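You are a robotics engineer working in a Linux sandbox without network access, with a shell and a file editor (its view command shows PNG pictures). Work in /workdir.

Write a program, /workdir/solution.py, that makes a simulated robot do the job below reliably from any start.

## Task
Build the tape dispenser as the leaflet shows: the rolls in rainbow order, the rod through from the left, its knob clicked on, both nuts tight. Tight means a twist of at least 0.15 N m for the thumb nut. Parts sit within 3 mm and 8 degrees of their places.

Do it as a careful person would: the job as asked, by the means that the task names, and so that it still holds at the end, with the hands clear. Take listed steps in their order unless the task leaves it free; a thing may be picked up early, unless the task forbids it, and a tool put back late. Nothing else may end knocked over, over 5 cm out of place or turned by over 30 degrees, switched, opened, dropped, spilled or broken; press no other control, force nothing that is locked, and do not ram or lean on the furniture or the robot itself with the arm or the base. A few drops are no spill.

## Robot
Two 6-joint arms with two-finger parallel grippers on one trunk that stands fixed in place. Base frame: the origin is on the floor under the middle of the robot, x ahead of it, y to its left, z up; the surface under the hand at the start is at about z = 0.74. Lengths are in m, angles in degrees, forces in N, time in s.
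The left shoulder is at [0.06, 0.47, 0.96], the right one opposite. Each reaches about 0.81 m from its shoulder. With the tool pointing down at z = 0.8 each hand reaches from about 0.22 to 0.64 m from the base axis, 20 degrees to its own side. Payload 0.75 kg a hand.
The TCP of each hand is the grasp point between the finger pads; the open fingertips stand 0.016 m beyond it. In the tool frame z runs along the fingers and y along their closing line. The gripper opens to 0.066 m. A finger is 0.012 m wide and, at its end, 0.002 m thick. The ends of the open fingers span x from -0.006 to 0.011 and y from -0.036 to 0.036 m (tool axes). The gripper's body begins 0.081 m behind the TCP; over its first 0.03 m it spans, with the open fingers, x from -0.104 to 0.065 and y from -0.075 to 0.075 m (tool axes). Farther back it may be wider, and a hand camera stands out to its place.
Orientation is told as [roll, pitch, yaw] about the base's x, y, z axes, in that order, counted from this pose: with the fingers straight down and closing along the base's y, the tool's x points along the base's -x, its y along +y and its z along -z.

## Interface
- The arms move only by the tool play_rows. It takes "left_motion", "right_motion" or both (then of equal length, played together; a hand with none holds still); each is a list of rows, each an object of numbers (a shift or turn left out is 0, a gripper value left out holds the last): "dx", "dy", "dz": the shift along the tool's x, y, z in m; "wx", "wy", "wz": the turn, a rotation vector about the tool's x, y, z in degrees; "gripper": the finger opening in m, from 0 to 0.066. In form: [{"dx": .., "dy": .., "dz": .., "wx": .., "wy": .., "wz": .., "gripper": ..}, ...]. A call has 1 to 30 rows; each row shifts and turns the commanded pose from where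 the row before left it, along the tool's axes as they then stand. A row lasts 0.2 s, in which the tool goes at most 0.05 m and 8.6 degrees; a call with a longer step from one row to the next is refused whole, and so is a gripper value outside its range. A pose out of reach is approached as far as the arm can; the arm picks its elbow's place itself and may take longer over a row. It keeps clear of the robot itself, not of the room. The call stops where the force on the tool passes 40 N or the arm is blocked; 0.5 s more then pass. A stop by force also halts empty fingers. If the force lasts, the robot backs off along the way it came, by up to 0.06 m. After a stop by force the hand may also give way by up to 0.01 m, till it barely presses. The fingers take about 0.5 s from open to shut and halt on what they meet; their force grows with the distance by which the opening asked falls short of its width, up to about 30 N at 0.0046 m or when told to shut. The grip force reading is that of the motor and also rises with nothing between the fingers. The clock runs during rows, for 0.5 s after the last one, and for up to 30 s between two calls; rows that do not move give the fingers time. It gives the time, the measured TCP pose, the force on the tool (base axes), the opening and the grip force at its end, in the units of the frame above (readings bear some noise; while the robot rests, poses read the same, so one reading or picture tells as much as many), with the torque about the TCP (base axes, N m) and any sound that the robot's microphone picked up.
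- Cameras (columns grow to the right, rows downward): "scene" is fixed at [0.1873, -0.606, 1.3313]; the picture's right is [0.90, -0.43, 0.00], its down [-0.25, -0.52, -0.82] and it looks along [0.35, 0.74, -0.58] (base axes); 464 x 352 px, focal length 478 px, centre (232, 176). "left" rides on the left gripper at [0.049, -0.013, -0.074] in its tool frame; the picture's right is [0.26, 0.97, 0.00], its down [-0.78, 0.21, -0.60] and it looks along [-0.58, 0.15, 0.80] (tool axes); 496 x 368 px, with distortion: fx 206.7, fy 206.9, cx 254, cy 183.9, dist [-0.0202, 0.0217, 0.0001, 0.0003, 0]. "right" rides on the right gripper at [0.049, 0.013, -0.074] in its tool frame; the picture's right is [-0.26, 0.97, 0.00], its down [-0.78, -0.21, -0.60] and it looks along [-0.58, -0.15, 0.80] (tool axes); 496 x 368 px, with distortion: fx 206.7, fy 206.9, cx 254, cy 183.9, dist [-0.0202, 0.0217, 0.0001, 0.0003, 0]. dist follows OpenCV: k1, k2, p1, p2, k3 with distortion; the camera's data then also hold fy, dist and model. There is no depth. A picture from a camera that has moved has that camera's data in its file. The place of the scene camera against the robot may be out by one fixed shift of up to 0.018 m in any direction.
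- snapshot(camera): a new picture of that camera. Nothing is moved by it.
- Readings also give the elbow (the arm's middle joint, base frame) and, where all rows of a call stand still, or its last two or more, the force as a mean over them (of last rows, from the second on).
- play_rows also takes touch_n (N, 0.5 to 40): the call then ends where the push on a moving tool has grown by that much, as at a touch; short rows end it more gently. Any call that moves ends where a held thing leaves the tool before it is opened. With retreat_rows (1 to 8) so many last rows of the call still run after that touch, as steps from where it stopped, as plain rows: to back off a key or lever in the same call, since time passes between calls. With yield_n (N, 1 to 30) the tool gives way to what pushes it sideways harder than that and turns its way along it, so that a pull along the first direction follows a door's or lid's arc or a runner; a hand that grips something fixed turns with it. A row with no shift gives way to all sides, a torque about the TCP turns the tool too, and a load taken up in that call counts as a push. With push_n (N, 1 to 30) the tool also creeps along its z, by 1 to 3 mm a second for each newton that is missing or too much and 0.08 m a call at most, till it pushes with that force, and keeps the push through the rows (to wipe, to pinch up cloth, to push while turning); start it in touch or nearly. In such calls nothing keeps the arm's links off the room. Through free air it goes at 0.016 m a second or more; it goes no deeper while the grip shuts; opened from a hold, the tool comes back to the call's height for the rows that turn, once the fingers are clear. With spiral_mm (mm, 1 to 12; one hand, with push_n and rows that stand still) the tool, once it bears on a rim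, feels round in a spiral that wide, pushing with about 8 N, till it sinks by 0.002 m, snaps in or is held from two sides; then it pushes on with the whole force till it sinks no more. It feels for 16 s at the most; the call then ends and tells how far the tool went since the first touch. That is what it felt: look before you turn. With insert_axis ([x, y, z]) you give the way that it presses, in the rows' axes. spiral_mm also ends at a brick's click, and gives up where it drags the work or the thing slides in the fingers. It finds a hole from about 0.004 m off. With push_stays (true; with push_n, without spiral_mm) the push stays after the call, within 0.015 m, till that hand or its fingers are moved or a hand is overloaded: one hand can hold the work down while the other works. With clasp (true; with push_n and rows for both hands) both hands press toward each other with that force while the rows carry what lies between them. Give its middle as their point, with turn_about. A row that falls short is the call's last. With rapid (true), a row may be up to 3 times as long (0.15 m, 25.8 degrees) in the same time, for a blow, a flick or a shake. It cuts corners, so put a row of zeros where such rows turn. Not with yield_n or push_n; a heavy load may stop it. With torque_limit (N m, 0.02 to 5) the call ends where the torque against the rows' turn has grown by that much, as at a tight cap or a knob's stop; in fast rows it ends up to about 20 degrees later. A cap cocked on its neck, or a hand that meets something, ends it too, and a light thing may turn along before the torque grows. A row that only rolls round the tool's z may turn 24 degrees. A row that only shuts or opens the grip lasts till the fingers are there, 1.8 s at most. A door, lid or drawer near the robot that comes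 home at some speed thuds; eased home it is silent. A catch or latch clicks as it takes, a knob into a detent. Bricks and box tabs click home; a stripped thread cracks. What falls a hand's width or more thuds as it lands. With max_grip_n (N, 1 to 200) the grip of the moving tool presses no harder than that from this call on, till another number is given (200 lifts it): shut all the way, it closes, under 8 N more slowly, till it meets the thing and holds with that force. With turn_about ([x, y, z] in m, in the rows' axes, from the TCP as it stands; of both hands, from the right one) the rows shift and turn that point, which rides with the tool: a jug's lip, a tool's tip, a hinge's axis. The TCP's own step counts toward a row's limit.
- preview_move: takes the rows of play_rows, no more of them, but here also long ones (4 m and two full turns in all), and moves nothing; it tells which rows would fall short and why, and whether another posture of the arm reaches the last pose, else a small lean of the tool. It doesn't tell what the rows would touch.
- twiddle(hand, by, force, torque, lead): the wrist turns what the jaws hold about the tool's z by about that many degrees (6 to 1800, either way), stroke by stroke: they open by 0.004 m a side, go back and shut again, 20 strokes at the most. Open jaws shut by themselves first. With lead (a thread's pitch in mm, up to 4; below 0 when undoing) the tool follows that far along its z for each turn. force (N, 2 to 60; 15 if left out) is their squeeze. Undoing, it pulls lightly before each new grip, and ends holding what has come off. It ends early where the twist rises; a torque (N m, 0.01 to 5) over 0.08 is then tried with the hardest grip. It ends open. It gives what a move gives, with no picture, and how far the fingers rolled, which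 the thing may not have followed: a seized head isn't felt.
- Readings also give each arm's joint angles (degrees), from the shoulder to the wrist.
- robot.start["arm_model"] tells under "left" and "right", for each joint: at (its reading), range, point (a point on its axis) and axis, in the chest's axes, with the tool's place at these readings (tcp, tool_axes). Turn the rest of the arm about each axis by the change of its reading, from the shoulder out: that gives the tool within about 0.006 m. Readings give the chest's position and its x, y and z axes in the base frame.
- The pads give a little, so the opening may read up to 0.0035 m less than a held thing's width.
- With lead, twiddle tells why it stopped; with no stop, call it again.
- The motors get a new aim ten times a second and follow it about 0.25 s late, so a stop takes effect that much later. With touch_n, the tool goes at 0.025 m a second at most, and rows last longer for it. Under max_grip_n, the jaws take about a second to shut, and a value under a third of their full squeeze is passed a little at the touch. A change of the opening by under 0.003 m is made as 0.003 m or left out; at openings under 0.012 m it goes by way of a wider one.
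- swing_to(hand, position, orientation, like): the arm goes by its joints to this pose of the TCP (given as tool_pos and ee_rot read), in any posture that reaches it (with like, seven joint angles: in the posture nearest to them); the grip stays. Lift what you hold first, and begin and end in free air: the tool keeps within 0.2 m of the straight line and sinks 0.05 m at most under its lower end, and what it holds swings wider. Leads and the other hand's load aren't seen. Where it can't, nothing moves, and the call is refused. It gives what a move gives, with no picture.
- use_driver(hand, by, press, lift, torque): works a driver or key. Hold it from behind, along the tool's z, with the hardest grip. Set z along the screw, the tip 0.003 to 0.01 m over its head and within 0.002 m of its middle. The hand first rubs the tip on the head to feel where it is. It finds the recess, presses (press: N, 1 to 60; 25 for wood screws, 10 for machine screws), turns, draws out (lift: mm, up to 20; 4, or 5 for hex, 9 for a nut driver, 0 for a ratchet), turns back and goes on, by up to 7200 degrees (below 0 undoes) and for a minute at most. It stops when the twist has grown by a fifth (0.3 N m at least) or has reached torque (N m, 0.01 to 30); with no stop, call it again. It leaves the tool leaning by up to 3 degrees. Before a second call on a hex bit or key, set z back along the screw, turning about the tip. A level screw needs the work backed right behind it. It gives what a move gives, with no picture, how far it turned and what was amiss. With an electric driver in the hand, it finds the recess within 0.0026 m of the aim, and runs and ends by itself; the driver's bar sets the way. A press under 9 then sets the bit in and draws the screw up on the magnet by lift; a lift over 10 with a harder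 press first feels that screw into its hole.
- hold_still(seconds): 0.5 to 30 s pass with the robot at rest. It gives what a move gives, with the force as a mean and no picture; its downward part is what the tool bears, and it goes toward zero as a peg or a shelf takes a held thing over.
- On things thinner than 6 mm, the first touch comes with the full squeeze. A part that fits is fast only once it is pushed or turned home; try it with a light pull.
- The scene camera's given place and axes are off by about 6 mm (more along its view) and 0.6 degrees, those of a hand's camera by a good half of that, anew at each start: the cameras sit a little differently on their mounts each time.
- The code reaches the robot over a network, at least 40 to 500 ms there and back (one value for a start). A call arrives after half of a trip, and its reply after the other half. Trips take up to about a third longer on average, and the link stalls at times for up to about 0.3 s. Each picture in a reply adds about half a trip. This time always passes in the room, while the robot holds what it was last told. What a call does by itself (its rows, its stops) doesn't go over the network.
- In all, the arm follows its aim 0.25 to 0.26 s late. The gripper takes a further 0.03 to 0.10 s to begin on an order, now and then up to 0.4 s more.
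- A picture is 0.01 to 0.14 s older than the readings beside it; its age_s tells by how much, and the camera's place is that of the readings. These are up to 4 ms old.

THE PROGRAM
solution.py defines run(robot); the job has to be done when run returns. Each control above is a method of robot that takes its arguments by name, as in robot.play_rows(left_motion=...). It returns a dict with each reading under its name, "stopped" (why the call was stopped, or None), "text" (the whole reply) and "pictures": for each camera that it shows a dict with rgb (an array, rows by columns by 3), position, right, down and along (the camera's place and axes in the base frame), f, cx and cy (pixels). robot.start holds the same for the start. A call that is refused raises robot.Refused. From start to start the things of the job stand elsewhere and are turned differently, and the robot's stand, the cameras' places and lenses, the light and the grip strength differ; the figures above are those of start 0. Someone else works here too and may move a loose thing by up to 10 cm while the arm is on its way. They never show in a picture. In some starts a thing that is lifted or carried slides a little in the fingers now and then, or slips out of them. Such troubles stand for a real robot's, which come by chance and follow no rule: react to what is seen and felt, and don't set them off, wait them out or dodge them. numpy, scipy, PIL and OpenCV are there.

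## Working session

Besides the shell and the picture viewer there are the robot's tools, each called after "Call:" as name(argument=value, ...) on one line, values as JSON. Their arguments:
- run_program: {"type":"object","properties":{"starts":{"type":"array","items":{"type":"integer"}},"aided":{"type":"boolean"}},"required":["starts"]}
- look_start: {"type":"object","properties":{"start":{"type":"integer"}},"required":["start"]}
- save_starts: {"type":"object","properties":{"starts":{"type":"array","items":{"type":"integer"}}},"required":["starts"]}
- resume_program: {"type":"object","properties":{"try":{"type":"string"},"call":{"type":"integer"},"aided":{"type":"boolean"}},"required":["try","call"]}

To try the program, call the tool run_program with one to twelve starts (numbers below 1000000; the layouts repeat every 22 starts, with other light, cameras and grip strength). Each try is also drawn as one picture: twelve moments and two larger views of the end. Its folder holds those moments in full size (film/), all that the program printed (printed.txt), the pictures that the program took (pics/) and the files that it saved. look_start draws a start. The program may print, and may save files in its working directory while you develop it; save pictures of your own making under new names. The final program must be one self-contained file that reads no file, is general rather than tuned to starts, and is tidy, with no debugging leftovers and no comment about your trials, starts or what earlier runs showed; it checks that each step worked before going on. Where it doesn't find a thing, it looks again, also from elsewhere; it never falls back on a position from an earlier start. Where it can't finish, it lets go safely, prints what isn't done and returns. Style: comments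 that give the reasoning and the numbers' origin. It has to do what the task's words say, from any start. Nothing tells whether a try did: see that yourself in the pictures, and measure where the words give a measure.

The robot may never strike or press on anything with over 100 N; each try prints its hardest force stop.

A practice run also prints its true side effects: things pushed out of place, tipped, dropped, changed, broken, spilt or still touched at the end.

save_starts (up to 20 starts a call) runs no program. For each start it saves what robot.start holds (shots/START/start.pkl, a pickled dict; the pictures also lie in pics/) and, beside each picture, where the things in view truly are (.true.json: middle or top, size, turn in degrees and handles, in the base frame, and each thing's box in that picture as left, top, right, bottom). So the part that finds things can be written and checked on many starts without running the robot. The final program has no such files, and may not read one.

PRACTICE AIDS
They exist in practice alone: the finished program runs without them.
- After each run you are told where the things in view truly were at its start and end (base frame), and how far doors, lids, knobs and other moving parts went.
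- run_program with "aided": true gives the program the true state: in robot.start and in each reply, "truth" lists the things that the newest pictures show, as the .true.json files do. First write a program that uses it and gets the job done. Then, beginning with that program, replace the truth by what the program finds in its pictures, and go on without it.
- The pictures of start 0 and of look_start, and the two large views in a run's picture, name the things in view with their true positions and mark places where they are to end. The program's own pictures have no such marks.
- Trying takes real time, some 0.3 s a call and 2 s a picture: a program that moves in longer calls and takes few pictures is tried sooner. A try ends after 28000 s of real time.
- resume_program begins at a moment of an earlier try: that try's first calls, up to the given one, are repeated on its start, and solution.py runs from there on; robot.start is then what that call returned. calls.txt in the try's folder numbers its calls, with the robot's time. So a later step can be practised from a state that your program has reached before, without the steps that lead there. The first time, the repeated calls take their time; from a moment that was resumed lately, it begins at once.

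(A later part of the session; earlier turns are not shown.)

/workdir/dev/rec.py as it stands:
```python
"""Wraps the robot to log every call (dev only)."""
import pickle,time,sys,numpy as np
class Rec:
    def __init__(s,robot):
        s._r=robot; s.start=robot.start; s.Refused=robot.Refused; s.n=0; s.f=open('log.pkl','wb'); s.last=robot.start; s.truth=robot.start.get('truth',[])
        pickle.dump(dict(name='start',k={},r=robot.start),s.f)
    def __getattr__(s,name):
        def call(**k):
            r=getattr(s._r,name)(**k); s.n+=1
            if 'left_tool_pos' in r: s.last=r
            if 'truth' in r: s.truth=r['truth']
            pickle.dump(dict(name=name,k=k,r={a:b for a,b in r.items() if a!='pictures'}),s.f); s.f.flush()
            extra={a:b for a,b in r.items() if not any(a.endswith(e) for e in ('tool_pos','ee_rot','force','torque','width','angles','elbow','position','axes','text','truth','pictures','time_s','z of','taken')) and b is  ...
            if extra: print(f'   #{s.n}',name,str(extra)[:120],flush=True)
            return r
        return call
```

```bash
cd /workdir && cat src/60_job.py; cat dev/drive.py
```

```text
# ---------------------------------------------------------------------------- the job

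ROUNDS = 24
NUT = 24 * MM
STROKE = np.linspace(-160, 130, 16)  # of the last joint, with some way left for the final twist
ORDER = ["roll", "divider", "end plate", "rod", "knob", "bar", "nut"]  # as in the leaflet


class Job(Worker):
    """The steps of the leaflet."""

    def __init__(self, robot):
        super().__init__(robot)
        self.base = self.world.kit[0]
        self.station = None
        self.errand = None  # the part last taken, and where it was to go
        self.fast = set()  # the knob once it has clicked, and each nut once it is tight

    def place_base(self):
        """Slide the base to where both hands can work on it, held by the web between two pockets."""
        grasps = GRASPS["base"]
        for _ in range(6):
            way = Station(self.planner).best_way(self.station)
            self.station = way[-1]
            if Seat(None, self.station).has(self.base, 16, 8):
                return
            # A grip is good for as far along the way as its arm can follow.
            options = []
            for arm, grasp in itertools.product(self.arms, grasps.poses):
                tools = way[::3] @ grasp
                costs = self.planner.price(arm, tools, grasps.widths[0] + PLAY, lean_cost(tools), but=[self.base])
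                costs[1:] += UNABLE * (np.abs(np.diff(arm.joints_for(tools), axis=0)).max(1) > 60)
                count = np.cumprod(costs < 12).sum()
                if count > 3:
                    options.append((costs[:count].max() - count, arm, grasp, way[:3 * count]))
            if not options:
                raise Trouble("no hand can slide the base")
            _, arm, grasp, leg = min(options, key=lambda option: option[0])
            trace("slide", arm.name, len(leg), len(way))
            self.park(self.planner.other(arm))
            self.take(arm, self.base, self.base.pose @ grasp, grasps.widths[0])
            self.go(arm, np.vstack([arm.joints, arm.joints_for(leg @ inv(self.base.local))]), 50)
            self.line_up(self.base, leg[-1], EYE, spread(4, 3))
            level = shift(np.r_[self.base.pose[:2, 3], TABLE]) @ turn(Z, np.degrees(np.arctan2(*self.base.pose[1::-1, 0])))
            self.release(self.base, Seat(None, level), [arm])
        raise Trouble("the base does not get to its place")

    def lay(self, thing, seat):
        """Put a thing down on the table."""
        up = inv(seat.pose) @ mm(z=50) @ seat.pose
        eyes = self.present(thing, seat, up, [(0, 0, 0), up[:3, 3] / MM])
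        self.move(thing, mm(z=8) @ seat.pose)
        self.line_up(thing, mm(z=8) @ seat.pose, EYE, spread(1.5, 2))
        self.move(thing, seat.pose, 15)
        self.release(thing, seat, eyes)

    def seat_roll(self, roll, seat):
        """A roll sinks 5 mm into its pocket, which is 2 mm wider than it."""
        eyes = self.present(roll, seat, mm(z=48), [(0, 0, -15), (0, 0, 20), (0, 0, 48)])
        point, limits = mm(z=-18), spread((0.6, 1.5, 2), (20, 2, 1.5))
        self.line_up(roll, seat.pose @ mm(z=48), point, 3 * limits)
        if self.feed(roll, seat, mm(z=9), -9 * Z, point, limits, eyes):
            self.release(roll, seat, eyes)

    @staticmethod
    def low_side(thing, seat, axis, tilt):
        """Which end (+1 or -1 along an axis) of a tilted part is to go in first.

        If the arm reaches that far, it is the end away from the shoulder, as the arm drifts that way when it meets something.
        """
        arm, sides = thing.parent, np.array([1, -1])
        costs = posture_cost(arm.joints_for(seat.pose @ turn(np.cross(Z, axis), sides * tilt) @ inv(thing.local)))
        return sides[np.argmin(costs - 1.5 * sides * (seat.pose[:3, :3] @ axis @ unit(seat.pose[:3, 3] - arm.shoulder)))]

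    def seat_plate(self, plate, seat):
        """A slot is 11 mm deep and has 0.8 mm of play both ways, so one corner goes in first and then finds the slot's end."""
        side = self.low_side(plate, seat, Y, 7)
        corner = mm(0, 25 * side, PLATE_FOOT)

        def dipped(depth, inset=4, tilt=7):
            return mm(0, -inset * side, 11 - depth) @ corner @ turn(X, -side * tilt) @ inv(corner)

        eyes = self.present(plate, seat, dipped(-52), [(0, -22, -15), (0, 22, -15), (0, -15, 40), (0, 15, 40)])
        limits = spread((0.4, 1.5, 1.2), (2, 1.5, 0.7))
        self.move(plate, seat.pose @ dipped(-40))
        self.line_up(plate, seat.pose @ dipped(-40), corner, 3 * limits)
        for _ in range(4):
            if not self.feed(plate, seat, dipped(-2.5), -7.5 * Z, corner, limits, eyes):
                return
            self.move(plate, seat.pose @ [dipped(3, -1), dipped(4, -1, 1), dipped(6.5, -0.5, 0)], 15)
            trace("   plate", f1(tw(inv(seat.pose) @ plate.pose)))
            self.look(eyes, seat.carrier, plate)
            trace("   plate", f1(tw(inv(seat.pose) @ plate.pose)))
            if (inv(seat.pose) @ plate.pose @ mm(0, -25 * side, PLATE_FOOT))[2, 3] < (PLATE_FOOT + 9) * MM:
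                return self.release(plate, seat, eyes)

    def seat_rod(self, rod, seat):
        """The holes leave the rod 0.9 mm all round. It is aimed a little low, or it would lift the plates."""
        eyes = self.present(rod, seat, mm(RUN_UP["rod"]), [(-84, 0, 0), (-105, 0, 0), (-150, 0, 0)])
        tip, limits = mm(ROD_TIP), spread((2, 0.6, 0.6), (20, 0.5, 0.5))
        for slot in SLOTS:
            face = slot - (4.5 if slot in SLOTS[::6] else 2) - seat.local[0, 3] / MM
            if not self.feed(rod, seat, mm(face - 3 - ROD_TIP, 0, -0.3), 13 * X, tip, limits, eyes, yields=True):
                return
        self.move(rod, seat.pose @ mm(0.5, 0, -0.5), 12)
        self.release(rod, seat, eyes)

    def seat_knob(self, knob, seat):
        """The rod's tip stands 12 mm out of the last plate. The other hand holds its head against the push."""
        arm, rod = knob.parent, self.world.all("rod")[0]
        backer = self.planner.other(arm)
        self.present(knob, seat, mm(RUN_UP["knob"]), [(-3, 0, 0), (32, 0, 0)])
        rival = arm.solids(arm.joints_for(seat.pose @ inv(knob.local)), arm.width)
        costs, tools = self.planner.handling(backer, rod, rod.pose, PLAY, GRASPS["rod"].costs == 0, rival)
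        if costs.min() >= UNABLE:
            raise Trouble("no hand can hold the rod against the knob")
        self.take(backer, rod, tools[costs.argmin()], GRASPS["rod"].widths[costs.argmin()])
        try:
            trace("   knob in", self.feed(knob, seat, mm(15, 0, -0.6), -9 * X, mm(-10), spread((2, 0.6, 0.6), (20, 1, 1)), [arm], tries=4))
            self.squeeze(knob, rod)
            if knob in self.fast:
                self.release(knob, seat, [arm])
        finally:
            self.release(rod, Seat(self.base, SEATS["rod", "base"][0]), [backer])

    def squeeze(self, knob, rod):
        """Press the knob and the rod together, harder step by step, till it clicks."""
        axis = self.base.pose[:3, 0]
        pushes = {knob.parent: -axis, rod.parent: axis}
        homes = {arm: arm.pose for arm in pushes}
        trims = {arm: 0 * Z for arm in pushes}
        for newtons in range(3, 37, 3):
            drifts = {arm: (arm.pose @ TIPS - homes[arm] @ TIPS)[:3, 3] for arm in pushes}
            closed = np.mean([drifts[arm] @ push for arm, push in pushes.items()])
            for arm, drift in drifts.items():
                trims[arm] -= 0.7 * (drift - drift @ axis * axis)
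            reply = self.press({arm: newtons * push for arm, push in pushes.items()},
                               {arm: shift(trims[arm] + closed * push) @ homes[arm] for arm, push in pushes.items()})
            trace("   squeeze", newtons, f1(tw(inv(rod.pose) @ knob.pose)[:3]), *(f1(self.base.pose[:3, :3].T @ v) for arm in pushes for v in (arm.force, (arm.pose - homes[arm])[:3, 3] / MM)))
            if "click" in reply["text"]:
                self.fast.add(knob)
            if knob in self.fast or reply["stopped"]:
                break
        self.press({arm: 0 * Z for arm in pushes})

    def seat_bar(self, bar, seat):
        """The holes leave the studs 0.7 mm all round, so they are found one after the other, with the bar tilted."""
        side = self.low_side(bar, seat, X, 4.5)
        first, second = mm(side * np.flip(STUDS), 0, -6)

        def dipped(depth):  # the second hole stands 11 mm higher
            return mm(z=STUD_TOP - COLLAR_TOP - depth) @ first @ turn(Y, 4.5 * side) @ inv(first)

        eyes = self.present(bar, seat, dipped(-14), [(x, 0, 20) for x in STUDS])
        limits = spread((0.45, 0.45, 1.2), (2, 0.6, 0.4))
        if (self.feed(bar, seat, dipped(-2.5), -8.5 * Z, first, limits, eyes, yields=True)
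                and self.feed(bar, seat, dipped(8.5), -8.5 * Z, second, limits, eyes, yields=True)):
            self.move(bar, seat.pose @ mm(z=(12, 1)), 15)
            self.release(bar, seat, eyes)

    def seat_nut(self, nut, seat):
        """A nut meets its stud 14 mm above its seat, and slides on till the thread takes, 6 mm above it."""
        eyes = self.present(nut, seat, mm(z=28), [(0, 0, 0), (0, 0, 6), (0, 0, 28)])
        if self.feed(nut, seat, mm(z=16.5), -9.5 * Z, mm(z=-7.5), spread((0.4, 0.4, 1.2), (1, 1, 30)), eyes):
            self.release(nut, Seat(self.base, seat.local @ mm(z=6)), eyes)

    def put(self, thing, seat):
        """Each way of fitting lets go only if it has worked."""
        fit = {"roll": self.seat_roll, "divider": self.seat_plate, "end plate": self.seat_plate, "rod": self.seat_rod,
               "knob": self.seat_knob, "bar": self.seat_bar, "nut": self.seat_nut}[thing.kind] if seat.carrier else self.lay
        fit(thing, seat)
        if thing.parent in self.arms:
            raise Trouble(f"the {thing.name} does not go home")

    def tighten(self, nut, seat):
        """Run a nut down with strokes of the last joint, whose axis is brought onto the stud's."""
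        def tools(arm):
            height = (inv(seat.pose) @ nut.pose)[2, 3] / MM
            joints = np.tile(arm.joints_for(seat.pose @ mm(z=height + FINGERTIP) @ TOOL_DOWN), (len(STROKE), 1))
            joints[:, 5] = arm.side * STROKE
            return arm.pose_at(joints)

        arm = min(self.arms, key=lambda arm: self.planner.price(arm, tools(arm), NUT + PLAY, but=[nut]).sum())
        self.park(self.planner.other(arm))
        self.travel(arm, above(tools(arm)[0]))
        self.look([arm], self.base, nut)
        self.descend(arm, nut, tools(arm)[0], NUT)
        for _ in range(16):
            self.settle(arm, tools(arm)[0], mm(z=FINGERTIP), spread((0.8, 0.8, 1.2), (0.8, 0.8, 10)))
            if norm((arm.pose @ TIPS - tools(arm)[0] @ TIPS)[:3, 3]) > 2.2 * MM:  # the jaws' edges would flip it away
                self.glide(arm, mm(z=(8, 0)) @ tools(arm)[0], 30)
                continue
            self.grip(arm, 0, max_grip_n=200)
            if arm.width < NUT - 4 * MM:
                break
            trace("   stroke", f1(tw(inv(seat.pose) @ nut.pose)[:3]), "hand", f1(tw(inv(tools(arm)[0]) @ arm.pose)), "%.1f" % (arm.width / MM))
            self.press({arm: -5 * Z})
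            reply = self.twist(arm, STROKE[-1] - STROKE[0], 8, torque_limit=0.2)
            if reply["stopped"]:
                self.press({arm: -12 * Z})
                if self.twist(arm, min(30, HIGHEST[5] - arm.side * arm.joints[5]), 1.5, torque_limit=0.35)["stopped"]:
                    self.fast.add(nut)
            self.press({arm: 0 * Z})
            if nut in self.fast:
                break
            self.grip(arm, NUT + PLAY)
            self.twist(arm, STROKE[0] - arm.side * arm.joints[5], 8)
            self.look([arm], self.base, nut)
        self.let_go(arm, arm.width + 6 * MM)
        self.look([arm], self.base, nut)
        trace("   nut", f1(tw(inv(seat.pose) @ nut.pose)[:3]))
        if nut not in self.fast or not seat.has(nut, 2.8, 15):
            self.fast.discard(nut)
            raise Trouble("a nut is not tight yet")

    def twist(self, arm, degrees, step, **options):
        """Roll the hand clockwise, by a step a row."""
        rolls = np.linspace(0, degrees, int(abs(degrees) / step) + 2)[1:]
        reply = self.play({arm: arm.inverse(arm.command) + np.outer(rolls, arm.side * np.eye(6)[5])}, **options)
        trace("      twist %.0f" % degrees, "q6 %.0f" % arm.joints[5], reply[arm.name + "_wrist_torque"], f1(arm.force))
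        return reply

    def open_seats(self, kind):
        """The seats on the base that still lack their part of this kind, and the parts that are not in place."""
        seats, things = [], self.world.all(kind)
        for number, local in enumerate(SEATS[kind, "base"]):
            seat = Seat(self.base, local)
            there = [thing for thing in things if thing.parent is self.base and (seat.has(thing, 9, 15) if kind == "nut" else seat.has(thing)) and thing.number in (None, number)]
            if there:
                things.remove(there[0])
            else:
                seats.append(seat)
        return seats, things

    def fetch(self, kind, seats, things):
        """Bring one part to its seat, or at least to where it can be taken better."""
        if not things:
            raise Trouble(f"a {kind} is nowhere to be seen")
        things = [thing for thing in things if self.base.shape.hulls[0].distance(
            (inv(self.base.pose) @ thing.pose)[:3, 3] * (1, 1, 0)) < 10 * MM] or things  # what lies on the base is in the way
        if kind == "roll":
            # A roll whose pocket holds another one has to wait for that to go.
            free = [roll for roll in things if not any(
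                Seat(self.base, SEATS[kind, "base"][roll.number]).has(other, 15, 181) for other in things if other is not roll)]
            thing = min(free or things, key=lambda roll: min(take[0].min() for take in self.planner.takes(roll).values()))
            seat = Seat(self.base, SEATS[kind, "base"][thing.number])
        else:
            thing, seat = self.planner.pairing(things, seats)
        for _ in range(4):
            cost, arm, tool, width, place = self.planner.transfer(thing, seat)
            trace("fetch", thing.name, arm.name, "%.1f" % cost, "lean %.0f" % tilt_of(tool), "to", place.carrier and place.carrier.name, f1(place.local[:3, 3] / MM))
            if cost >= UNABLE:
                raise Trouble(f"no hand can bring the {thing.name} to its place")
            self.errand = thing, place
            self.take(arm, thing, tool, width)
            self.glide(arm, mm(z=15) @ above(arm.pose), 40)
            self.put(thing, place)
            if place is seat:
                return

    def step(self):
        """Do the first thing that is not done. False if there is none."""
        for seat, nut in itertools.product(SEATS["nut", "base"], self.world.all("nut")):
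            if nut not in self.fast and Seat(self.base, seat).has(nut, 9, 15):
                self.tighten(nut, Seat(self.base, seat))
                return True
        for kind in ORDER:
            seats, things = self.open_seats(kind)
            if seats:
                self.fetch(kind, seats, things)
                return True
        return False

    def withdraw(self, arm):
        """Take a hand out of the work, with the part that it holds, by the way it came."""
        thing = self.world.load(arm)
        if thing is self.base:
            self.world.forget(thing)
            self.let_go(arm, arm.width + 6 * MM)
        if thing and thing.kind in RUN_UP:
            offset = (inv(self.base.pose @ SEATS[thing.kind, "base"][0]) @ thing.pose)[:3, 3] / MM
            if norm(offset[1:]) < 12 and -0.2 < offset[0] / RUN_UP[thing.kind] < 1:
                self.move(thing, thing.pose @ mm(RUN_UP[thing.kind] - offset[0]), 20)
        if arm.pose[2, 3] < TABLE + 0.085:
            self.glide(arm, above(arm.pose), 40)

    def unload(self, thing, attempt):
        """Get rid of a part that is still held after some trouble: in its place, else where it can be taken anew."""
        if attempt < 3:
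            cost, place, _ = self.planner.setting(thing, [self.errand[1]] if attempt < 2 else self.planner.stopovers(thing))
            if cost < UNABLE:
                return self.put(thing, place)
            return self.unload(thing, attempt + 1)
        self.shed(thing)

    def shed(self, thing):
        """Lower a part onto the bare mat as it hangs in the hand, without needing to see it."""
        arm, hanging = thing.parent, thing.pose.copy()
        hanging[:3, 3] = 0
        hanging[2, 3] = -carry(hanging, thing.shape.inset(0))[:, 2].min()
        for margin in (0.04, 0.02, 0.005):
            tools = self.planner.free_spots(thing, hanging, np.arange(0, 360, 45), margin) @ inv(thing.local)
            costs = self.planner.price(arm, tools, WIDE, 20 * norm(tools[:, :2, 3] - (0.4, 0)))
            if costs.min(initial=UNABLE) < UNABLE:
                self.travel(arm, mm(z=50) @ tools[costs.argmin()])
                self.glide(arm, tools[costs.argmin()], 20)
                self.world.forget(thing)
                return self.let_go(arm, WIDE)
        raise Trouble(f"there is no room to put the {thing.name} down")

    def build(self):
        """Work through the leaflet. After any trouble, and at the end, everything is looked over anew."""
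        attempt = 0
        for _ in range(ROUNDS):
            try:
                for arm in self.arms:
                    self.withdraw(arm)
                self.survey()
                trace_state(self, "survey")
                if self.base not in self.world.things:
                    raise Trouble("the base is nowhere to be seen")
                for thing in filter(None, map(self.world.load, self.arms)):
                    attempt += 1
                    self.unload(thing, attempt)
                attempt = 0
                if not any(thing.parent is self.base for thing in self.world.things):
                    self.place_base()
                if not self.step():
                    return
                while self.step():
                    trace_state(self, "")
                    pass
            except (Trouble, self.robot.Refused) as trouble:
                print("Looking again:", trouble)
                trace_state(self, "trouble")
                if self.errand:
                    self.errand[0].mishaps += 1
"""Dev driver: saves the job at each step and resumes from such a state."""
import lib
from lib import *
from rec import Rec
import traceback,resource
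class Enough(Exception): pass
def save(job,tag=''):
    if lib.SEEN: trace('   stock',' | '.join(lib.SEEN)); lib.SEEN.clear()
    if os.path.exists('/workdir/tmp/limit') and tag!='error':
        job.tr=getattr(job,'tr',0)+(tag=='trouble')
    R=job.robot; job.robot=None; pickle.dump(job,open(f'state{R.n:04d}.pkl','wb')); job.robot=R
    trace('== STATE',tag,'t=%.0f cpu=%.0f mem=%d'%(R.last['time_s'],time.process_time(),resource.getrusage(0).ru_maxrss//1000))
    if tag=='trouble' and job.tr>=int(open('/workdir/tmp/limit').read()): raise Enough
lib.trace_state=save
def begin(robot,resume=None):
    """resume: {start:(run,call)}"""
    sys.stdout=open('out.txt','w',buffering=1); R=Rec(robot); s=int(os.getcwd().split('start')[1].split('_')[0])
    if robot.start['time_s']>0:
        run,n=resume[s]; job=pickle.load(open(glob.glob(f'/workdir/runs/{run:03d}_start{s}*/state{n:04d}.pkl')[0],'rb')); job.robot=R; R.n=n
        lib.JOB=job; job.tr=0
        for a in job.arms:
            q=a.joints; a.update(robot.start); trace('resumed',a.name,f1(a.joints-q))
    else:
        job=lib.JOB=Job(R)
    job.s=s
    return job
def guard(f):
    def run(robot):
        try: f(robot)
        except Enough: pass
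        except Exception: traceback.print_exc(-3,file=sys.stdout); save(lib.JOB,'error')
    return run
```

```bash
cd /workdir && cat dev/lib.py; cat dev/rec.py; for f in o t p m v; do echo "--- $f"; cat $f; done; echo; cat tmp/d.py; cat tmp/d1.txt | head -60
```

```text
"""Loads src/*.py into one namespace for offline work."""
import os
os.environ['OPENBLAS_NUM_THREADS']='1'
import glob,pickle,time,sys
JOB=None
def trace(*a): print(*(['#%d'%JOB.robot.n] if JOB else []),*a)
def trace_picture(rig,p):
    p.i=rig.robot.n; os.makedirs('looks',exist_ok=True); cv2.imwrite(f'looks/{p.i}.png',p.rgb[:,:,::-1])
def trace_move(arm,before,path,commands,pull):
    with open('moves.pkl','ab') as f: pickle.dump((arm.name,before,path,commands,pull,arm.joints),f)
for _f in sorted(glob.glob('/workdir/src/*.py')): exec(compile(open(_f).read(),_f,'exec'))
np.set_printoptions(suppress=True,linewidth=200,precision=2,floatmode='fixed',sign=' ')
def load(run):
    s=int(run.split('start')[1]); start=pickle.load(open(f'/workdir/shots/{s}/start.pkl','rb'))
    W=World(start); P=[]
    for n,d in start['pictures'].items(): p=W.picture(n,d); p.i=0; P.append(p)
    for i,l in enumerate(pickle.load(open(f'/workdir/runs/{run}/log.pkl','rb'))):
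        if l['name']=='snapshot':
            for a in W.arms: a.update(l['last'])
            for n,d in l['r']['pictures'].items(): p=W.picture(n,d); p.i=i+1; P.append(p)
    return W,P
KIND={'dispenser base':'base','plate holder':'plate rack','tape holder':'roll rack','rod rest':'rest','spotted tape roll':'roll','divider':'divider','end plate':'end plate','dispenser rod':'rod','rod knob':'knob','tear bar':'bar','thumb nut':'nut'}
def draw(W,p,things=None,s=3,box=None,robot=False,gam=0.75):
    p.aim(p.jitter); things=W.things if things is None else things
    im=((p.rgb[:,:,::-1]/255)**gam*255).astype('u1')
    x0,y0,x1,y1=box or (0,0,496,368)
    im=cv2.warpAffine(im,np.array([[s,0,-s*x0+(s-1)/2],[0,s,-s*y0+(s-1)/2]],float),(int((x1-x0)*s),int((y1-y0)*s)),flags=cv2.INTER_CUBIC)
    def pts(P,c,r=1):
        for u in (p.project(P)-(x0,y0))*s+(s-1)/2:
            if abs(u).max()<4000: cv2.circle(im,tuple(np.round(u*16).astype(int)),int(r*16),c,-1,cv2.LINE_AA,4)
    if things:
        for r,P,t in W.visible(p,things): pts(P,(0,0,255),1 if s>1.6 else .5)
    if robot:
        for sh,pose in p.robot_solids():
            for h in sh.hulls: pts(carry(pose,h.points),(0,255,0),1.5)
    cv2.putText(im,str(getattr(p,'i','')),(5,20),0,0.7,(0,255,255),2)
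    return im
def around(W,p,c,half,s,things=None,**k):
    p.aim(p.jitter); u=np.round(p.project(np.array(c))).astype(int); return draw(W,p,things,s,(u[0]-half,u[1]-half,u[0]+half,u[1]+half),**k)
def montage(ims,n,f):
    ims=list(ims)
    while len(ims)%n: ims.append(ims[0]*0)
    cv2.imwrite(f,np.vstack([np.hstack(ims[i:i+n]) for i in range(0,len(ims),n)]))
def tw(M): return twist_of(M)/spread(1,1)
def calib(W):
    for a in W.arms: print(a.name,a.offsets,'mount',tw(a.mount@inv(a.read_mount)),'root',tw(shift(-a.shoulder)@a.root@shift(a.shoulder)))
def best_views(W,P,thing,n,local=(0,0,0),key=None):
    """pictures in which a local point of a thing is nearest and not hidden by the fingers"""
    c=carry(thing.pose,np.array([local])*MM)[0]; out=[]
    for p in P:
        p.aim(p.jitter); u=p.project(c)
        if p.inside(u,15) and not p.cover(p.robot_solids(),4)[int(u[1]),int(u[0])]: out.append((norm(p.pose[:3,3]-c)/p.focal[0],p))
    out.sort(key=lambda x:x[0]); return c,[p for d,p in out[:n]]
def zoomed(W,p,c,half_mm,size=330,**k):
    p.aim(p.jitter); d=(c-p.pose[:3,3])@p.pose[:3,2]; h=half_mm*MM/d*p.focal[0]; u=p.project(np.array(c))
    return cv2.resize(draw(W,p,k.pop('things',None),size/2/h,(u[0]-h,u[1]-h,u[0]+h,u[1]+h),**k),(size,size))
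def calls(run):
    out=[]
    with open(f'/workdir/runs/{run}/log.pkl','rb') as f:
        while True:
            try: out.append(pickle.load(f))
            except Exception: return out
def jac(arm,q):
    M=arm.forward(q); D=arm.forward(q+.01*np.eye(6))
    return np.c_[D[:,:3,3]-M[:3,3],Rotation.from_matrix(D[:,:3,:3]@M[:3,:3].T).as_rotvec()].T/(.01*DEG)
def plan_view(W,tag='',s=2,extra=()):
    h=W.clutter.heights; im=cv2.applyColorMap(np.clip(h,0,255).astype('u1'),cv2.COLORMAP_JET); im[h==0]=30
    im=cv2.resize(im[::-1,::-1],None,fx=s,fy=s,interpolation=cv2.INTER_NEAREST)
    col=dict(red=(0,0,255),orange=(0,140,255),yellow=(0,255,255),green=(0,200,0),blue=(255,120,0),violet=(255,0,170))
    for sh,pose,c in [(t.shape,t.pose,col.get(t.name.split()[0],(220,220,220))) for t in W.things]+list(extra):
        for hull in sh.hulls:
            u=(GRID[-1,-1]-carry(pose,hull.corners)[:,:2])[:,::-1]/CELL*s+s/2
            cv2.polylines(im,[cv2.convexHull((u*16).astype('i4'))],True,c,1,cv2.LINE_AA,4)
    cv2.putText(im,tag,(5,im.shape[0]-8),0,0.5,(255,255,255),1); return im
def trace_try(thing,pose,share,count):
    if os.environ.get('V'): print("   try", thing.name, pose[:3, 3] / MM, "%.2f" % share, count, tw(inv(pose) @ thing.pose))
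def f1(v): return '['+' '.join('%.1f'%x for x in np.ravel(v))+']'
SEEN=[]
def trace_track(S,thing,pose,share,count):
    d=tw(inv(pose)@thing.pose)
    SEEN.append('%s %.2f/%d d%.1f,%.1f'%(thing.name[:7],share,count,norm(d[:3]),skew(thing.kind,pose,thing.pose)))
    if share<.6 or share>1 and len(S.pictures)>4: trace('   LOW',thing.name,'%.2f/%d'%(share,count),f1(d))
    if share<.6 and len(S.pictures)<5: dump_look(S.world,S.pictures,[thing],'low')
def light(p):
    import copy
    p=copy.copy(p)
    for k in('features','edge_distance','hidden','glare'): p.__dict__.pop(k,None)
    return p
def dump_look(W,pictures,things,tag='look'):
    os.makedirs('looks',exist_ok=True); P=[light(p) for p in pictures]
    for p in P: p.rgb=None
    c=W.clutter; W.clutter=None
    pickle.dump((W,P,things),open(f'looks/{tag}{pictures[-1].i:04d}.pkl','wb')); W.clutter=c
def trace_look(job,pictures,things):
    trace('   see',''.join(p.arm.name[0] for p in pictures),' | '.join(SEEN)); SEEN.clear(); dump_look(job.world,pictures,things)
def get_look(run,n):
    d=sorted(glob.glob(f'/workdir/runs/*{run}'))[-1]; W,P,T=pickle.load(open(sorted(glob.glob(f'{d}/looks/*{int(n):04d}.pkl'))[0],'rb'))
    for p in P: p.rgb=cv2.imread(f'{d}/looks/{p.i}.png')[:,:,::-1].copy()
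    return W,P,T
def state(run,n=-1):
    d=sorted(glob.glob(f'/workdir/runs/*{run}'))[-1]; F=sorted(glob.glob(d+'/state*.pkl'))
    return pickle.load(open(F[n] if n<0 else f'{d}/state{n:04d}.pkl','rb'))
def why(job,arm,q,width,but=(),rival=None):
    """what limits the room of a hand at these joints"""
    P=job.planner; S=arm.solids(q[None],width); out={}
    for t in job.world.things:
        if t not in but and t.parent not in job.arms: out[t.name]=min(out.get(t.name,99),gaps(S[:2],[(t.shape,t.pose)],.03)[0]/MM,gaps(S[2:],[(t.shape,t.pose)],.03)[0]/MM/2.5)
    out['beam']=min(gaps(S[:2],[(BEAM,EYE)],.03)[0]/MM,gaps(S[2:],[(BEAM,EYE)],.03)[0]/MM/2.5)
    o=P.other(arm); out['rival']=(gaps(S,rival or o.solids(o.joints,o.width),.06)[0]/MM-15)/3
    for nm,G in(('fingers',S[:2]),('body',S[2:])):
        p=np.hstack([carry(M,h.points) for s,M in G for h in s.hulls])[0]; out['clutter '+nm]=(p[:,2]-job.world.clutter.height(p)).min()/MM
    out['table']=(p[:,2].min()-TABLE)/MM*.4
    return f1(q)+' '+', '.join('%s %.1f'%kv for kv in out.items() if kv[1]<9.9)
Thing.mishaps=0; Arm.in_step=True
def truly(L,n,name,near=None):
    """true centres (mm, base frame), yaw and tilt of the things of this name at call n"""
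    T=L[n]['r'].get('truth',[]); b=next(t for k in range(n,-1,-1) for t in L[k]['r'].get('truth',[]) if t['name']=='dispenser base')
    B=shift(np.r_[b['centre'][:2],TABLE])@turn(Z,b['yaw'])
    out=[np.r_[(inv(B)@shift(t['centre']))[:3,3]/MM,(t['yaw']-b['yaw']+90)%180-90,t['tilt']] for t in T if name in t['name']]
    return min(out,key=lambda x:norm(x[:3]-near),default=np.zeros(5)) if near else out
def story(run,a,b,name,arm='left',at=None):
    """true place (base axes) of the named thing nearest to a hand, beside the hand's estimated tips, call by call"""
    L=calls(run); A=(get_look(run,at)[0] if at else state(run)).arms[arm=='right']
    for n in range(a,b):
        r=L[n]['r']
        if 'left_tool_pos' not in r or arm+'_motion' not in L[n]['k']: continue
        A.update(r); b_=next(t for k in range(n,-1,-1) for t in L[k]['r'].get('truth',[]) if t['name']=='dispenser base')
        B=shift(np.r_[b_['centre'][:2],TABLE])@turn(Z,b_['yaw']); M=inv(B)@A.pose@TIPS
        print(n,f1(truly(L,n,name,tuple(M[:3,3]/MM))),'tips',f1(M[:3,3]/MM),'z',M[:2,2],'w %.1f'%(A.width/MM),f1(A.force),'base',f1(np.array(b_['centre'][:2])/MM),b_['yaw'])
def pictures_of(run,W,a,b):
    """the pictures that a try took between two calls"""
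    run=sorted(glob.glob(f'/workdir/runs/*{run}'))[-1].split('/')[-1]; L=calls(run); P=[]; keep=[(x.read_pose,x.joints,x.width) for x in W.arms]
    for n in range(a,b):
        if L[n]['name']=='snapshot':
            arm=W.arms[L[n]['k']['camera']=='right']; r=next(L[k]['r'] for k in range(n,0,-1) if 'left_tool_pos' in L[k]['r'])
            for x in W.arms: x.update(r)
            D=dict(L[0]['r']['pictures'][arm.name]); M=arm.read_pose@arm.read_mount
            D.update(rgb=cv2.imread(f'/workdir/runs/{run}/looks/{n}.png')[:,:,::-1].copy(),position=M[:3,3],right=M[:3,0],down=M[:3,1],along=M[:3,2]); p=Picture(D,arm,W.arms); p.i=n; P.append(p)
    for x,k in zip(W.arms,keep): x.read_pose,x.joints,x.width=k
    return P
def explain(W,t,n=4):
    """the best-reaching tool poses on a thing, and what is in their way"""
    class J: pass
    J.world=W; J.arms=W.arms; J.planner=Planner(W)
    for a in W.arms:
        tools,num,c=holds(t.kind,t.pose); q=a.joints_for(tools); w=GRASPS[t.kind].widths[num]+PLAY
        full=J.planner.price(a,tools,w,c,but=[t]); pc=posture_cost(q)+c
        for k in np.argsort(full+pc)[:n]: print(a.name[0],'grasp',num[k],'w%.0f tilt %.0f'%(w[k]/MM-9,tilt_of(tools[k])),'cost %.1f/%.1f'%(full[k],pc[k]),why(J,a,q[k],w[k],[t],[(BEAM,mm(-900))]))
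"""Wraps the robot to log every call (dev only)."""
import pickle,time,sys,numpy as np
class Rec:
    def __init__(s,robot):
        s._r=robot; s.start=robot.start; s.Refused=robot.Refused; s.n=0; s.f=open('log.pkl','wb'); s.last=robot.start; s.truth=robot.start.get('truth',[])
        pickle.dump(dict(name='start',k={},r=robot.start),s.f)
    def __getattr__(s,name):
        def call(**k):
            r=getattr(s._r,name)(**k); s.n+=1
            if 'left_tool_pos' in r: s.last=r
            if 'truth' in r: s.truth=r['truth']
            pickle.dump(dict(name=name,k=k,r={a:b for a,b in r.items() if a!='pictures'}),s.f); s.f.flush()
            extra={a:b for a,b in r.items() if not any(a.endswith(e) for e in ('tool_pos','ee_rot','force','torque','width','angles','elbow','position','axes','text','truth','pictures','time_s','z of','taken')) and b is not None and not a.startswith(('stops so','stopped in'))}
            if extra: print(f'   #{s.n}',name,str(extra)[:120],flush=True)
            return r
        return call
--- o
#!/bin/bash
# prints out.txt of the latest run (optionally of start $1)
d=$(ls -d /workdir/runs/*_start${1:-*} | tail -1); echo $d; sed 's/  */ /g' $d/out.txt | cut -c1-${W:-220}
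--- t
#!/bin/bash
# t run [before]: troubles of a run, with some lines before each
for d in /workdir/runs/$1_start*; do echo "=== $(basename $d)"; grep -v ' stock \|^ *[~^]' $d/out.txt | sed 's/  */ /g' | grep -B${2:-0} --no-group-separator 'Looking again\|Error\|STATE done' | cut -c1-${W:-170}; done
--- p
#!/bin/bash
# p start from to: lines of the latest run's log
d=$(ls -d /workdir/runs/${R:-*}_start$1 | tail -1); grep -v ' stock ' $d/out.txt | sed 's/  */ /g' | awk -v a=$2 -v b=$3 '{if (match($0,/#[0-9]+/)) n=substr($0,RSTART+1,RLENGTH-1)+0; if (n>=a && n<=b) print}' | cut -c1-${W:-150}
--- m
#!/usr/bin/env python3
# m cols scale x0,y0,x1,y1|- files... -> tmp/a.png
import sys,cv2,numpy as np
n=int(sys.argv[1]); s=float(sys.argv[2]); ims=[]
for f in sys.argv[4:]:
    im=cv2.imread(f)
    if sys.argv[3]!='-': x0,y0,x1,y1=map(int,sys.argv[3].split(',')); im=im[y0:y1,x0:x1]
    im=cv2.resize(im,None,fx=s,fy=s,interpolation=cv2.INTER_AREA if s<1 else cv2.INTER_CUBIC)
    if ims: im=cv2.resize(im,ims[0].shape[1::-1])
    cv2.putText(im,f.split('/')[-1][:-4],(4,im.shape[0]-6),0,.5,(0,255,255),1); ims.append(im)
while len(ims)%n: ims.append(ims[0]*0)
cv2.imwrite('/workdir/tmp/a.png',np.vstack([np.hstack(ims[i:i+n]) for i in range(0,len(ims),n)]))
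--- v
#!/usr/bin/env python3
# v run half_mm n... : overlays of looks -> tmp/a.png
import sys; sys.path.insert(0,'/workdir/dev')
from lib import *
ims=[]; run=sys.argv[1]; h=float(sys.argv[2])
for n in sys.argv[3:]:
    if ':' in n: run,n=n.split(':')
    W,P,T=get_look('start'+run if '_' not in run else run,n)
    for p in P: ims.append(zoomed(W,p,T[-1].pose_in(p)[:3,3],h,380,things=T) if h else draw(W,p,T,1.25))
montage(ims,min(len(ims),4 if h else 3),'/workdir/tmp/a.png')

import sys; sys.path.insert(0,'/workdir/dev')
import lib
from lib import *
import resource
lib.trace=lambda *a:print(f1(a[1]*(1e3,1e3,1)),'%.0f'%a[3],end=' ')
for s in map(int,sys.argv[1:]):
    W,P=pickle.load(open(f'tmp/f{s}.pkl','rb')); pl=Planner(W); t=time.time(); print(s,end=' ')
    base=W.all('base')[0]; base.local=Station(pl).best_way()[-1]; t1=time.time()
    for kind in ('roll','divider','end plate','rod','knob','bar','nut'):
        print(kind[:3],end=':')
        for _ in range(12):
            seats=[x for x in free_seats(W,kind) if x.carrier is base] if _==0 else seats
            things=W.all(kind) if _==0 else things
            if not things: break
            if kind=='roll': th=things[0]; seat=Seat(base,SEATS['roll','base'][th.number])
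            else: th,seat=pl.pairing(things,seats); seats.remove(seat)
            things.remove(th)
            for n in range(3):
                c,arm,tool,w,place=pl.transfer(th,seat); print('%s%.0f%s'%(arm.name[0],c,' ' if place is seat else '>'+(place.carrier.kind[0] if place.carrier else 'm').upper()+'>'),end='')
                W.set(th,place.pose,ANYHOW,place.carrier)
                if place is seat: break
    print('%.0f+%.0fs'%(t1-t,time.time()-t1),resource.getrusage(0).ru_maxrss//1000,flush=True)
0 [285.9 145.9 -93.1] 14 rol:l1 l0 l0 l0 l1 l1 div:l0 l0 l0 l0 l0 end:l0 l0 rod:l2 kno:r11 bar:l0 nut:r8>M>l0 r1 5+2s 223
1 [285.6 -61.5 243.2] 30 rol:l2 l0 l1 l1 l10 l10>R>l1 div:l5 l3 l2 l1 l1 end:l7>B>r1 l0 rod:l2 kno:r8 bar:l3 nut:r1 r0 4+2s 223
2 [269.2 97.6 -90.2] 20 rol:l0 l4 l1 l0 l2 l1 div:l1 l1 l0 l0 l0 end:r0 l0 rod:l2 kno:r6 bar:l7 nut:r2 r0 4+1s 223
3 [272.1 52.1 -80.7] 18 rol:l0 l0 l0 l1 l7 l6 div:l0 l0 l0 l0 l0 end:l0 l0 rod:l3 kno:r7 bar:l5 nut:r3 r2 5+2s 223
4 [287.3 -154.0 -118.1] 43 rol:r2 l3 r4 l2 l9>R>r2 l7 div:r19 l6 l4 r2 r1 end:l2 r0 rod:l3 kno:r6 bar:l6 nut:r0 r0 4+2s 223
5 [264.9 163.4 -99.5] 24 rol:l0 l1 l0 l3 l6 l0 div:l0 l0 l0 l0 l0 end:l0 l0 rod:l2 kno:r10 bar:l3 nut:r8>M>l0 r2 5+2s 233
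6 [352.8 -48.3 -94.5] 65 rol:l2 l3 l0 l1 l1 r1000 div:r7 l5 l3 l2 l1 end:r8 l0 rod:l2 kno:l12>M>r2 bar:l3 nut:r3 r3 5+2s 244
7 [291.9 -75.7 249.4] 31 rol:l2 l1 l0 l2 l11>R>l1 l8>R>l1 div:l4 r4 l3 l2 l1 end:r1 l0 rod:l2 kno:l13>M>r1 bar:l2 nut:r2 r0 4+3s 244
8 [396.3 -224.8 -63.8] 31 rol:r1 r0 r0 l8 l9>R>r1 r4 div:r1 r0 r0 r0 r0 end:r2 r0 rod:l5 kno:r6 bar:r0 nut:r1 4+2s 244
9 [360.3 -39.0 -117.4] 22 rol:l1 l1 l0 l2 l2 l5 div:l3 l3 l2 l2 l1 end:r1 l0 rod:l2 kno:r9 bar:l2 nut:r3 r1 5+1s 244
10 [274.6 -9.0 -98.8] 74 rol:l1 l0 l1 l1 l1 l7 div:l2 l1 l0 l0 l0 end:r1 l0 rod:l8 kno:l17>M>r1 bar:l1000 nut:r4 r1 5+3s 244
11 [276.9 -44.7 -89.6] 31 rol:l1 l3 r1 r2 r1 l7 div:r2 l1 l1 r1 l0 end:r0 l0 rod:r12>M>l1 kno:r5 bar:r5 nut:r0 r0 6+3s 244
12 [282.3 -56.5 -82.5] 37 rol:l1 l5 l2 l2 l1 l6 div:r3 r2 l2 l1 l0 end:r1 l0 rod:l3 kno:r9 bar:l11>M>l0 nut:r1 r0 4+2s 244
13 [278.6 80.5 -84.1] 18 rol:l0 l0 l0 l1 l5 l6 div:l0 l0 l0 l0 l0 end:l0 l0 rod:l2 kno:r8 bar:l5 nut:r2 r1 5+1s 244
14 [293.2 -72.9 254.0] 31 rol:l2 l1 l0 l2 l10>R>l1 l2 div:r8 l4 l3 l2 l1 end:l7>B>r1 l0 rod:l2 kno:r11 bar:l2 nut:r4 r1 6+2s 244
15 [273.6 -191.2 -101.6] 76 rol:l7 l8>B>r0 r2 l3 r3 l16>M>r11 div:r16 r15 r2 r0 r0 end:l8 r0 rod:l3 kno:r7 bar:l12>M>r1 nut:r0 r0 5+4s 244
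16 [298.1 -134.8 -114.9] 56 rol:l4 r3 l7 l6>B>r0 l1 l9 div:l13>B>r5 l7 l5 l4 r1 end:l1 r0 rod:l4 kno:r13 bar:l10 nut:r1 r0 5+2s 244
17 [271.8 131.9 263.4] 15 rol:l0 l3 l0 l2 l1 l4 div:l0 l0 l0 l0 l0 end:l0 l0 rod:l2 kno:r7 bar:l1 nut:r9>M>l1 r1 5+2s 244
18 [269.4 43.8 -84.0] 19 rol:l0 l1 l1 l0 l5 l6 div:l0 l0 l0 l0 l0 end:l1 l0 rod:l2 kno:r9 bar:l5 nut:r1 r1 5+2s 244
19 [268.0 164.7 -103.4] 19 rol:l0 l0 l2 l0 l1 l1 div:l2 l1 l0 l0 l0 end:l1 l0 rod:l2 kno:r10 bar:l1 nut:r6>M>l0 r2 4+2s 244
20 [277.0 38.9 274.7] 19 rol:l0 l3 l1 l1 l6 l6 div:l1 l1 l0 l0 l0 end:r1 l0 rod:l3 kno:r7 bar:l0 nut:r3 r1 5+2s 244
21 [268.1 -56.8 277.1] 23 rol:l1 l0 l1 l1 l6 l5 div:r3 r2 l2 l1 l0 end:r1 l0 rod:l3 kno:r9 bar:r2 nut:r1 r0 5+1s 244
```

View /workdir/start0/pics/000_scene.png

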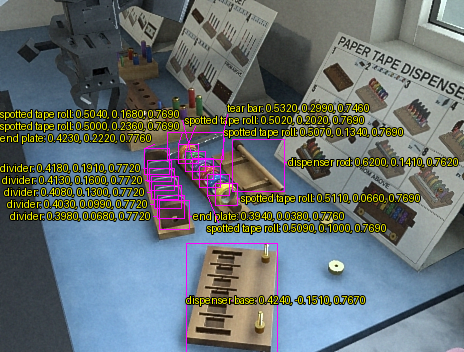

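```bash
cd /workdir && cat tmp/c.py; ls -d runs/018*; for d in runs/018_start*; do grep -h -B12 -A8 'knob in' $d/out.txt | grep -v stock | sed 's/  */ /g' | cut -c1-170 | head -24; done | head -75
```

```text
import sys,re; sys.path.insert(0,'/workdir/dev')
from lib import *
for s,n in ((7,513),(7,594),(13,305),(13,435),(19,450),(9,370),(2,694),(11,266)):
    run=f'018_start{s}'; F=[int(f[-8:-4]) for f in glob.glob(f'runs/{run}/state*')]; n=min(F,key=lambda f:abs(f-n))
    J=state(run,n); W=J.world; P=pictures_of(run,W,n-44,n+1); S=Search(W,P); saved=W.save(); out=[]
    for kind in ('roll','divider','end plate'):
        for local in SEATS[kind,'base']:
            W.restore(saved,P); seat=Seat(J.base,local); there=[t for t in W.all(kind) if seat.has(t,7,15)]
            t=there[0] if there else max(W.all(kind),key=lambda t:norm(t.pose[:3,3]-J.base.pose[:3,3]))
            W.set(t,seat.pose,ANYHOW/4,J.base); sh,c=W.adjust(S.views_of(t.pose,10),[t],6)[t]
            out.append('%s%.2f'%('+' if there else '-',sh))
        out.append('|')
    print(run,n,' '.join(out))
runs/018_start0
runs/018_start11
runs/018_start12
runs/018_start13
runs/018_start19
runs/018_start2
runs/018_start7
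runs/018_start9
#715 see lr base 0.84/216 d0.2,0.1 | rod 1.00/29 d0.8,0.2 | green r 1.00/26 d0.3,0.5 | yellow 0.95/41 d0.6,1.7
#715 rests rod [-0.2 -0.7 -0.4 0.0 0.0 0.2]
#715 == STATE t=1541 cpu=70 mem=231
#715 fetch knob right 4.4 lean 17 to base [95.0 24.0 33.0]
#717 see r roll ra 0.94/188 d0.8,0.4 | knob 0.80/30 d0.2,0.1
#723 grip knob [-1.0 0.1 -0.6 -0.1 0.7 0.0] width 21.0 of 22
#729 see lr base 0.83/149 d0.4,0.0 | knob 0.87/45 d0.6,0.1
#731 see l base 0.87/151 d0.4,0.1 | rod 0.80/30 d1.0,0.2
#735 grip rod [-0.2 0.7 -0.4 -0.3 0.0 -0.2] width 20.4 of 22
#737 see r base 0.71/24 d1.5,0.2 | knob 0.86/22 d0.6,0.2
#741 feed 0 aim [0.0 0.0 0.0] start [0.8 -0.6 -0.3]
#742 gone [-6.7 -0.4 -1.6] [-10.4 -12.2 3.8]
#742 knob in True
#743 squeeze 3 [101.3 1.5 -4.3] [1.0 1.0 -2.4] [-3.1 0.0 0.6] [-8.6 -3.3 -2.6] [2.1 -0.4 1.2]
#744 squeeze 6 [99.1 0.7 -5.6] [14.3 -8.0 -1.8] [-3.6 1.3 1.5] [-19.3 -8.4 -1.9] [3.7 1.2 3.1]
 #745 play_rows {'heard': 'snap'}
#745 squeeze 9 [97.3 0.5 -6.7] [22.2 -8.2 1.0] [-4.2 2.4 2.4] [-19.4 -1.3 2.4] [4.8 3.1 4.1]
#746 squeeze 12 [92.6 -0.0 -9.3] [22.9 -3.2 -0.2] [-6.1 3.0 2.6] [-22.8 -1.3 2.3] [7.3 3.5 5.1]
#747 squeeze 15 [85.2 1.2 -10.6] [23.0 -0.8 1.7] [-9.0 2.3 3.1] [-26.2 -1.4 2.2] [11.6 1.5 5.9]
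 #748 play_rows {'stopped': 'stopped in row 4 (left hand): the force on the tool passed its limit at 40 N (the readings are from after t
#748 squeeze 18 [78.2 -0.0 -13.0] [2.0 -2.0 0.1] [-11.3 1.3 3.6] [5.0 4.0 0.8] [16.2 1.5 7.8]
#582 see lr base 0.87/345 d0.3,0.1 | rod 0.67/51 d1.4,1.2 | green r 0.90/21 d0.4,0.3 | yellow 0.81/26 d0.8,0.4
#582 rests rod [-1.3 0.1 -0.2 -0.0 -1.2 -0.1]
#582 == STATE t=1096 cpu=54 mem=229
#582 fetch knob right 9.9 lean 48 to base [95.0 24.0 33.0]
#585 see r roll ra 0.98/154 d0.8,0.0 | knob 0.84/32 d0.5,0.7
#596 grip knob [-0.3 0.4 0.2 -0.9 0.1 -0.3] width 20.9 of 22
#601 see lr base 0.90/162 d0.8,0.2 | knob 0.65/43 d0.6,1.5
#603 see l base 0.80/163 d0.5,0.2 | rod 0.80/30 d0.3,0.4
#612 grip rod [0.5 0.8 1.1 0.4 0.5 -0.0] width 20.4 of 22
#614 see r base 0.93/81 d0.9,0.1 | knob 0.62/21 d0.2,0.9 | knob 9.00/0 d5.3,5.3
#618 feed 0 aim [0.0 0.0 0.0] start [-1.7 0.5 0.7]
#619 gone [-7.8 1.6 0.0] [-8.3 -5.5 5.3]
#619 knob in True
#620 squeeze 3 [101.6 1.2 -5.2] [-0.3 1.1 -4.5] [-1.1 -0.2 0.3] [-0.2 1.4 -4.0] [3.2 -1.5 1.5]
#621 squeeze 6 [95.4 1.0 -6.0] [10.2 -2.6 0.9] [-4.7 0.9 2.3] [-17.5 -9.0 -1.9] [5.6 -0.7 4.0]
 #622 play_rows {'heard': 'snap'}
#622 squeeze 9 [93.9 0.5 -7.1] [19.0 -6.8 3.8] [-5.1 2.1 2.8] [-23.8 -7.1 2.0] [6.7 2.2 5.9]
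#623 squeeze 12 [93.2 -0.1 -8.1] [25.2 -5.2 5.5] [-5.1 2.5 2.6] [-30.9 -7.6 6.0] [7.4 3.5 6.2]
#624 squeeze 15 [88.6 0.4 -10.6] [25.0 4.2 5.3] [-7.0 3.9 2.9] [-29.9 -5.3 6.3] [9.6 4.4 7.0]
#625 squeeze 18 [79.5 -1.1 -12.9] [25.9 2.9 4.9] [-11.0 2.5 3.0] [-38.2 -7.8 6.8] [14.4 3.9 7.9]
 #626 play_rows {'stopped': 'stopped in row 2 (left hand): the force on the tool passed its limit at 40 N (the readings are from after t
#763 see lr base 0.84/282 d0.1,0.1 | rod 0.69/45 d1.4,0.8 | yellow 0.90/30 d0.7,1.0 | green r 0.88/24 d0.4,0.6
#763 rests rod [-1.3 0.4 -0.1 -0.0 -0.8 -0.3]
#763 == STATE t=1295 cpu=76 mem=239
#763 fetch knob right 9.8 lean 47 to base [95.0 24.0 33.0]
#767 see r roll ra 1.00/145 d0.3,0.0 | knob 0.85/27 d0.3,0.4
#771 grip knob [0.5 -0.2 -0.6 0.4 -0.2 -0.0] width 21.1 of 22
#776 see lr base 0.81/241 d0.2,0.0 | knob 0.84/37 d0.7,0.7
#778 see l base 0.81/95 d0.2,0.0 | rod 1.00/23 d1.1,0.2
#784 grip rod [1.1 -0.1 1.0 0.3 0.2 -0.2] width 20.7 of 22
#786 see r base 0.79/118 d0.1,0.2 | knob 0.87/23 d0.6,1.1
#788 feed 0 aim [0.0 0.0 0.0] start [-0.2 -0.4 0.2]
#789 gone [-7.7 -1.1 -0.8] [-5.9 -11.6 5.6]
#789 knob in True
#790 squeeze 3 [105.2 0.9 -4.2] [-0.1 1.0 -5.9] [-0.5 -0.3 0.7] [-5.6 -6.4 -5.1] [2.1 -0.0 0.9]
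#791 squeeze 6 [101.2 0.6 -3.6] [11.2 -3.0 -3.2] [-2.4 0.3 2.6] [-8.5 -3.7 -3.6] [4.1 1.6 2.1]
 #792 play_rows {'heard': 'snap'}
#792 squeeze 9 [99.8 0.9 -2.4] [19.8 -2.3 1.1] [-3.7 1.4 3.7] [-18.0 -8.0 -3.4] [4.3 2.5 2.5]
#793 squeeze 12 [99.0 2.1 -2.0] [31.1 -4.0 5.0] [-4.5 1.9 4.2] [-22.1 -2.1 3.9] [4.2 3.3 2.6]
#794 squeeze 15 [96.6 0.7 -1.0] [33.2 -3.9 4.6] [-5.7 2.7 5.3] [-25.8 1.1 2.7] [5.4 4.0 2.6]
#795 squeeze 18 [85.0 0.6 2.0] [34.6 -5.4 4.2] [-12.5 1.7 9.8] [-22.0 2.2 -0.7] [10.1 2.9 2.9]
 #796 play_rows {'stopped': 'stopped in row 4 (right hand): the force on the tool passed its limit at 40 N (the readings are from after 
```

```bash
cd /workdir && ./t 018 0; git status 2>&1 | head -3; df -h /workdir | tail -1; du -sh runs tmp shots
```

```text
=== 018_start0
Looking again: the orange roll is not seen where it was expected
Looking again: the orange roll is not seen where it was expected
Looking again: the red roll does not go home
=== 018_start11
Looking again: the jaws did not close on the orange roll as they should
Looking again: the right hand finds no clear way
Looking again: the rod is not seen where it was expected
=== 018_start12
Looking again: the rod is not seen where it was expected
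Looking again: the base is nowhere to be seen
Looking again: the base is nowhere to be seen
=== 018_start13
Looking again: the divider has left the fingers
Looking again: no hand can bring the divider to its place
Looking again: no hand can bring the divider to its place
=== 018_start19
Looking again: the orange roll does not go home
Looking again: the divider is not seen where it was expected
Looking again: the knob does not go home
=== 018_start2
Looking again: the rod is not seen where it was expected
Looking again: the divider is not seen where it was expected
Looking again: the divider does not go home
=== 018_start7
Looking again: the divider has left the fingers
Looking again: a divider is nowhere to be seen
Looking again: no hand can bring the divider to its place
=== 018_start9
Looking again: the orange roll is not seen where it was expected
Looking again: the divider does not go home
Looking again: no hand can bring the red roll to its place
bash: line 184: git: command not found
/dev/vda        252G  5.0G   77G   7% /
2.9G	runs
721M	tmp
52M	shots
```

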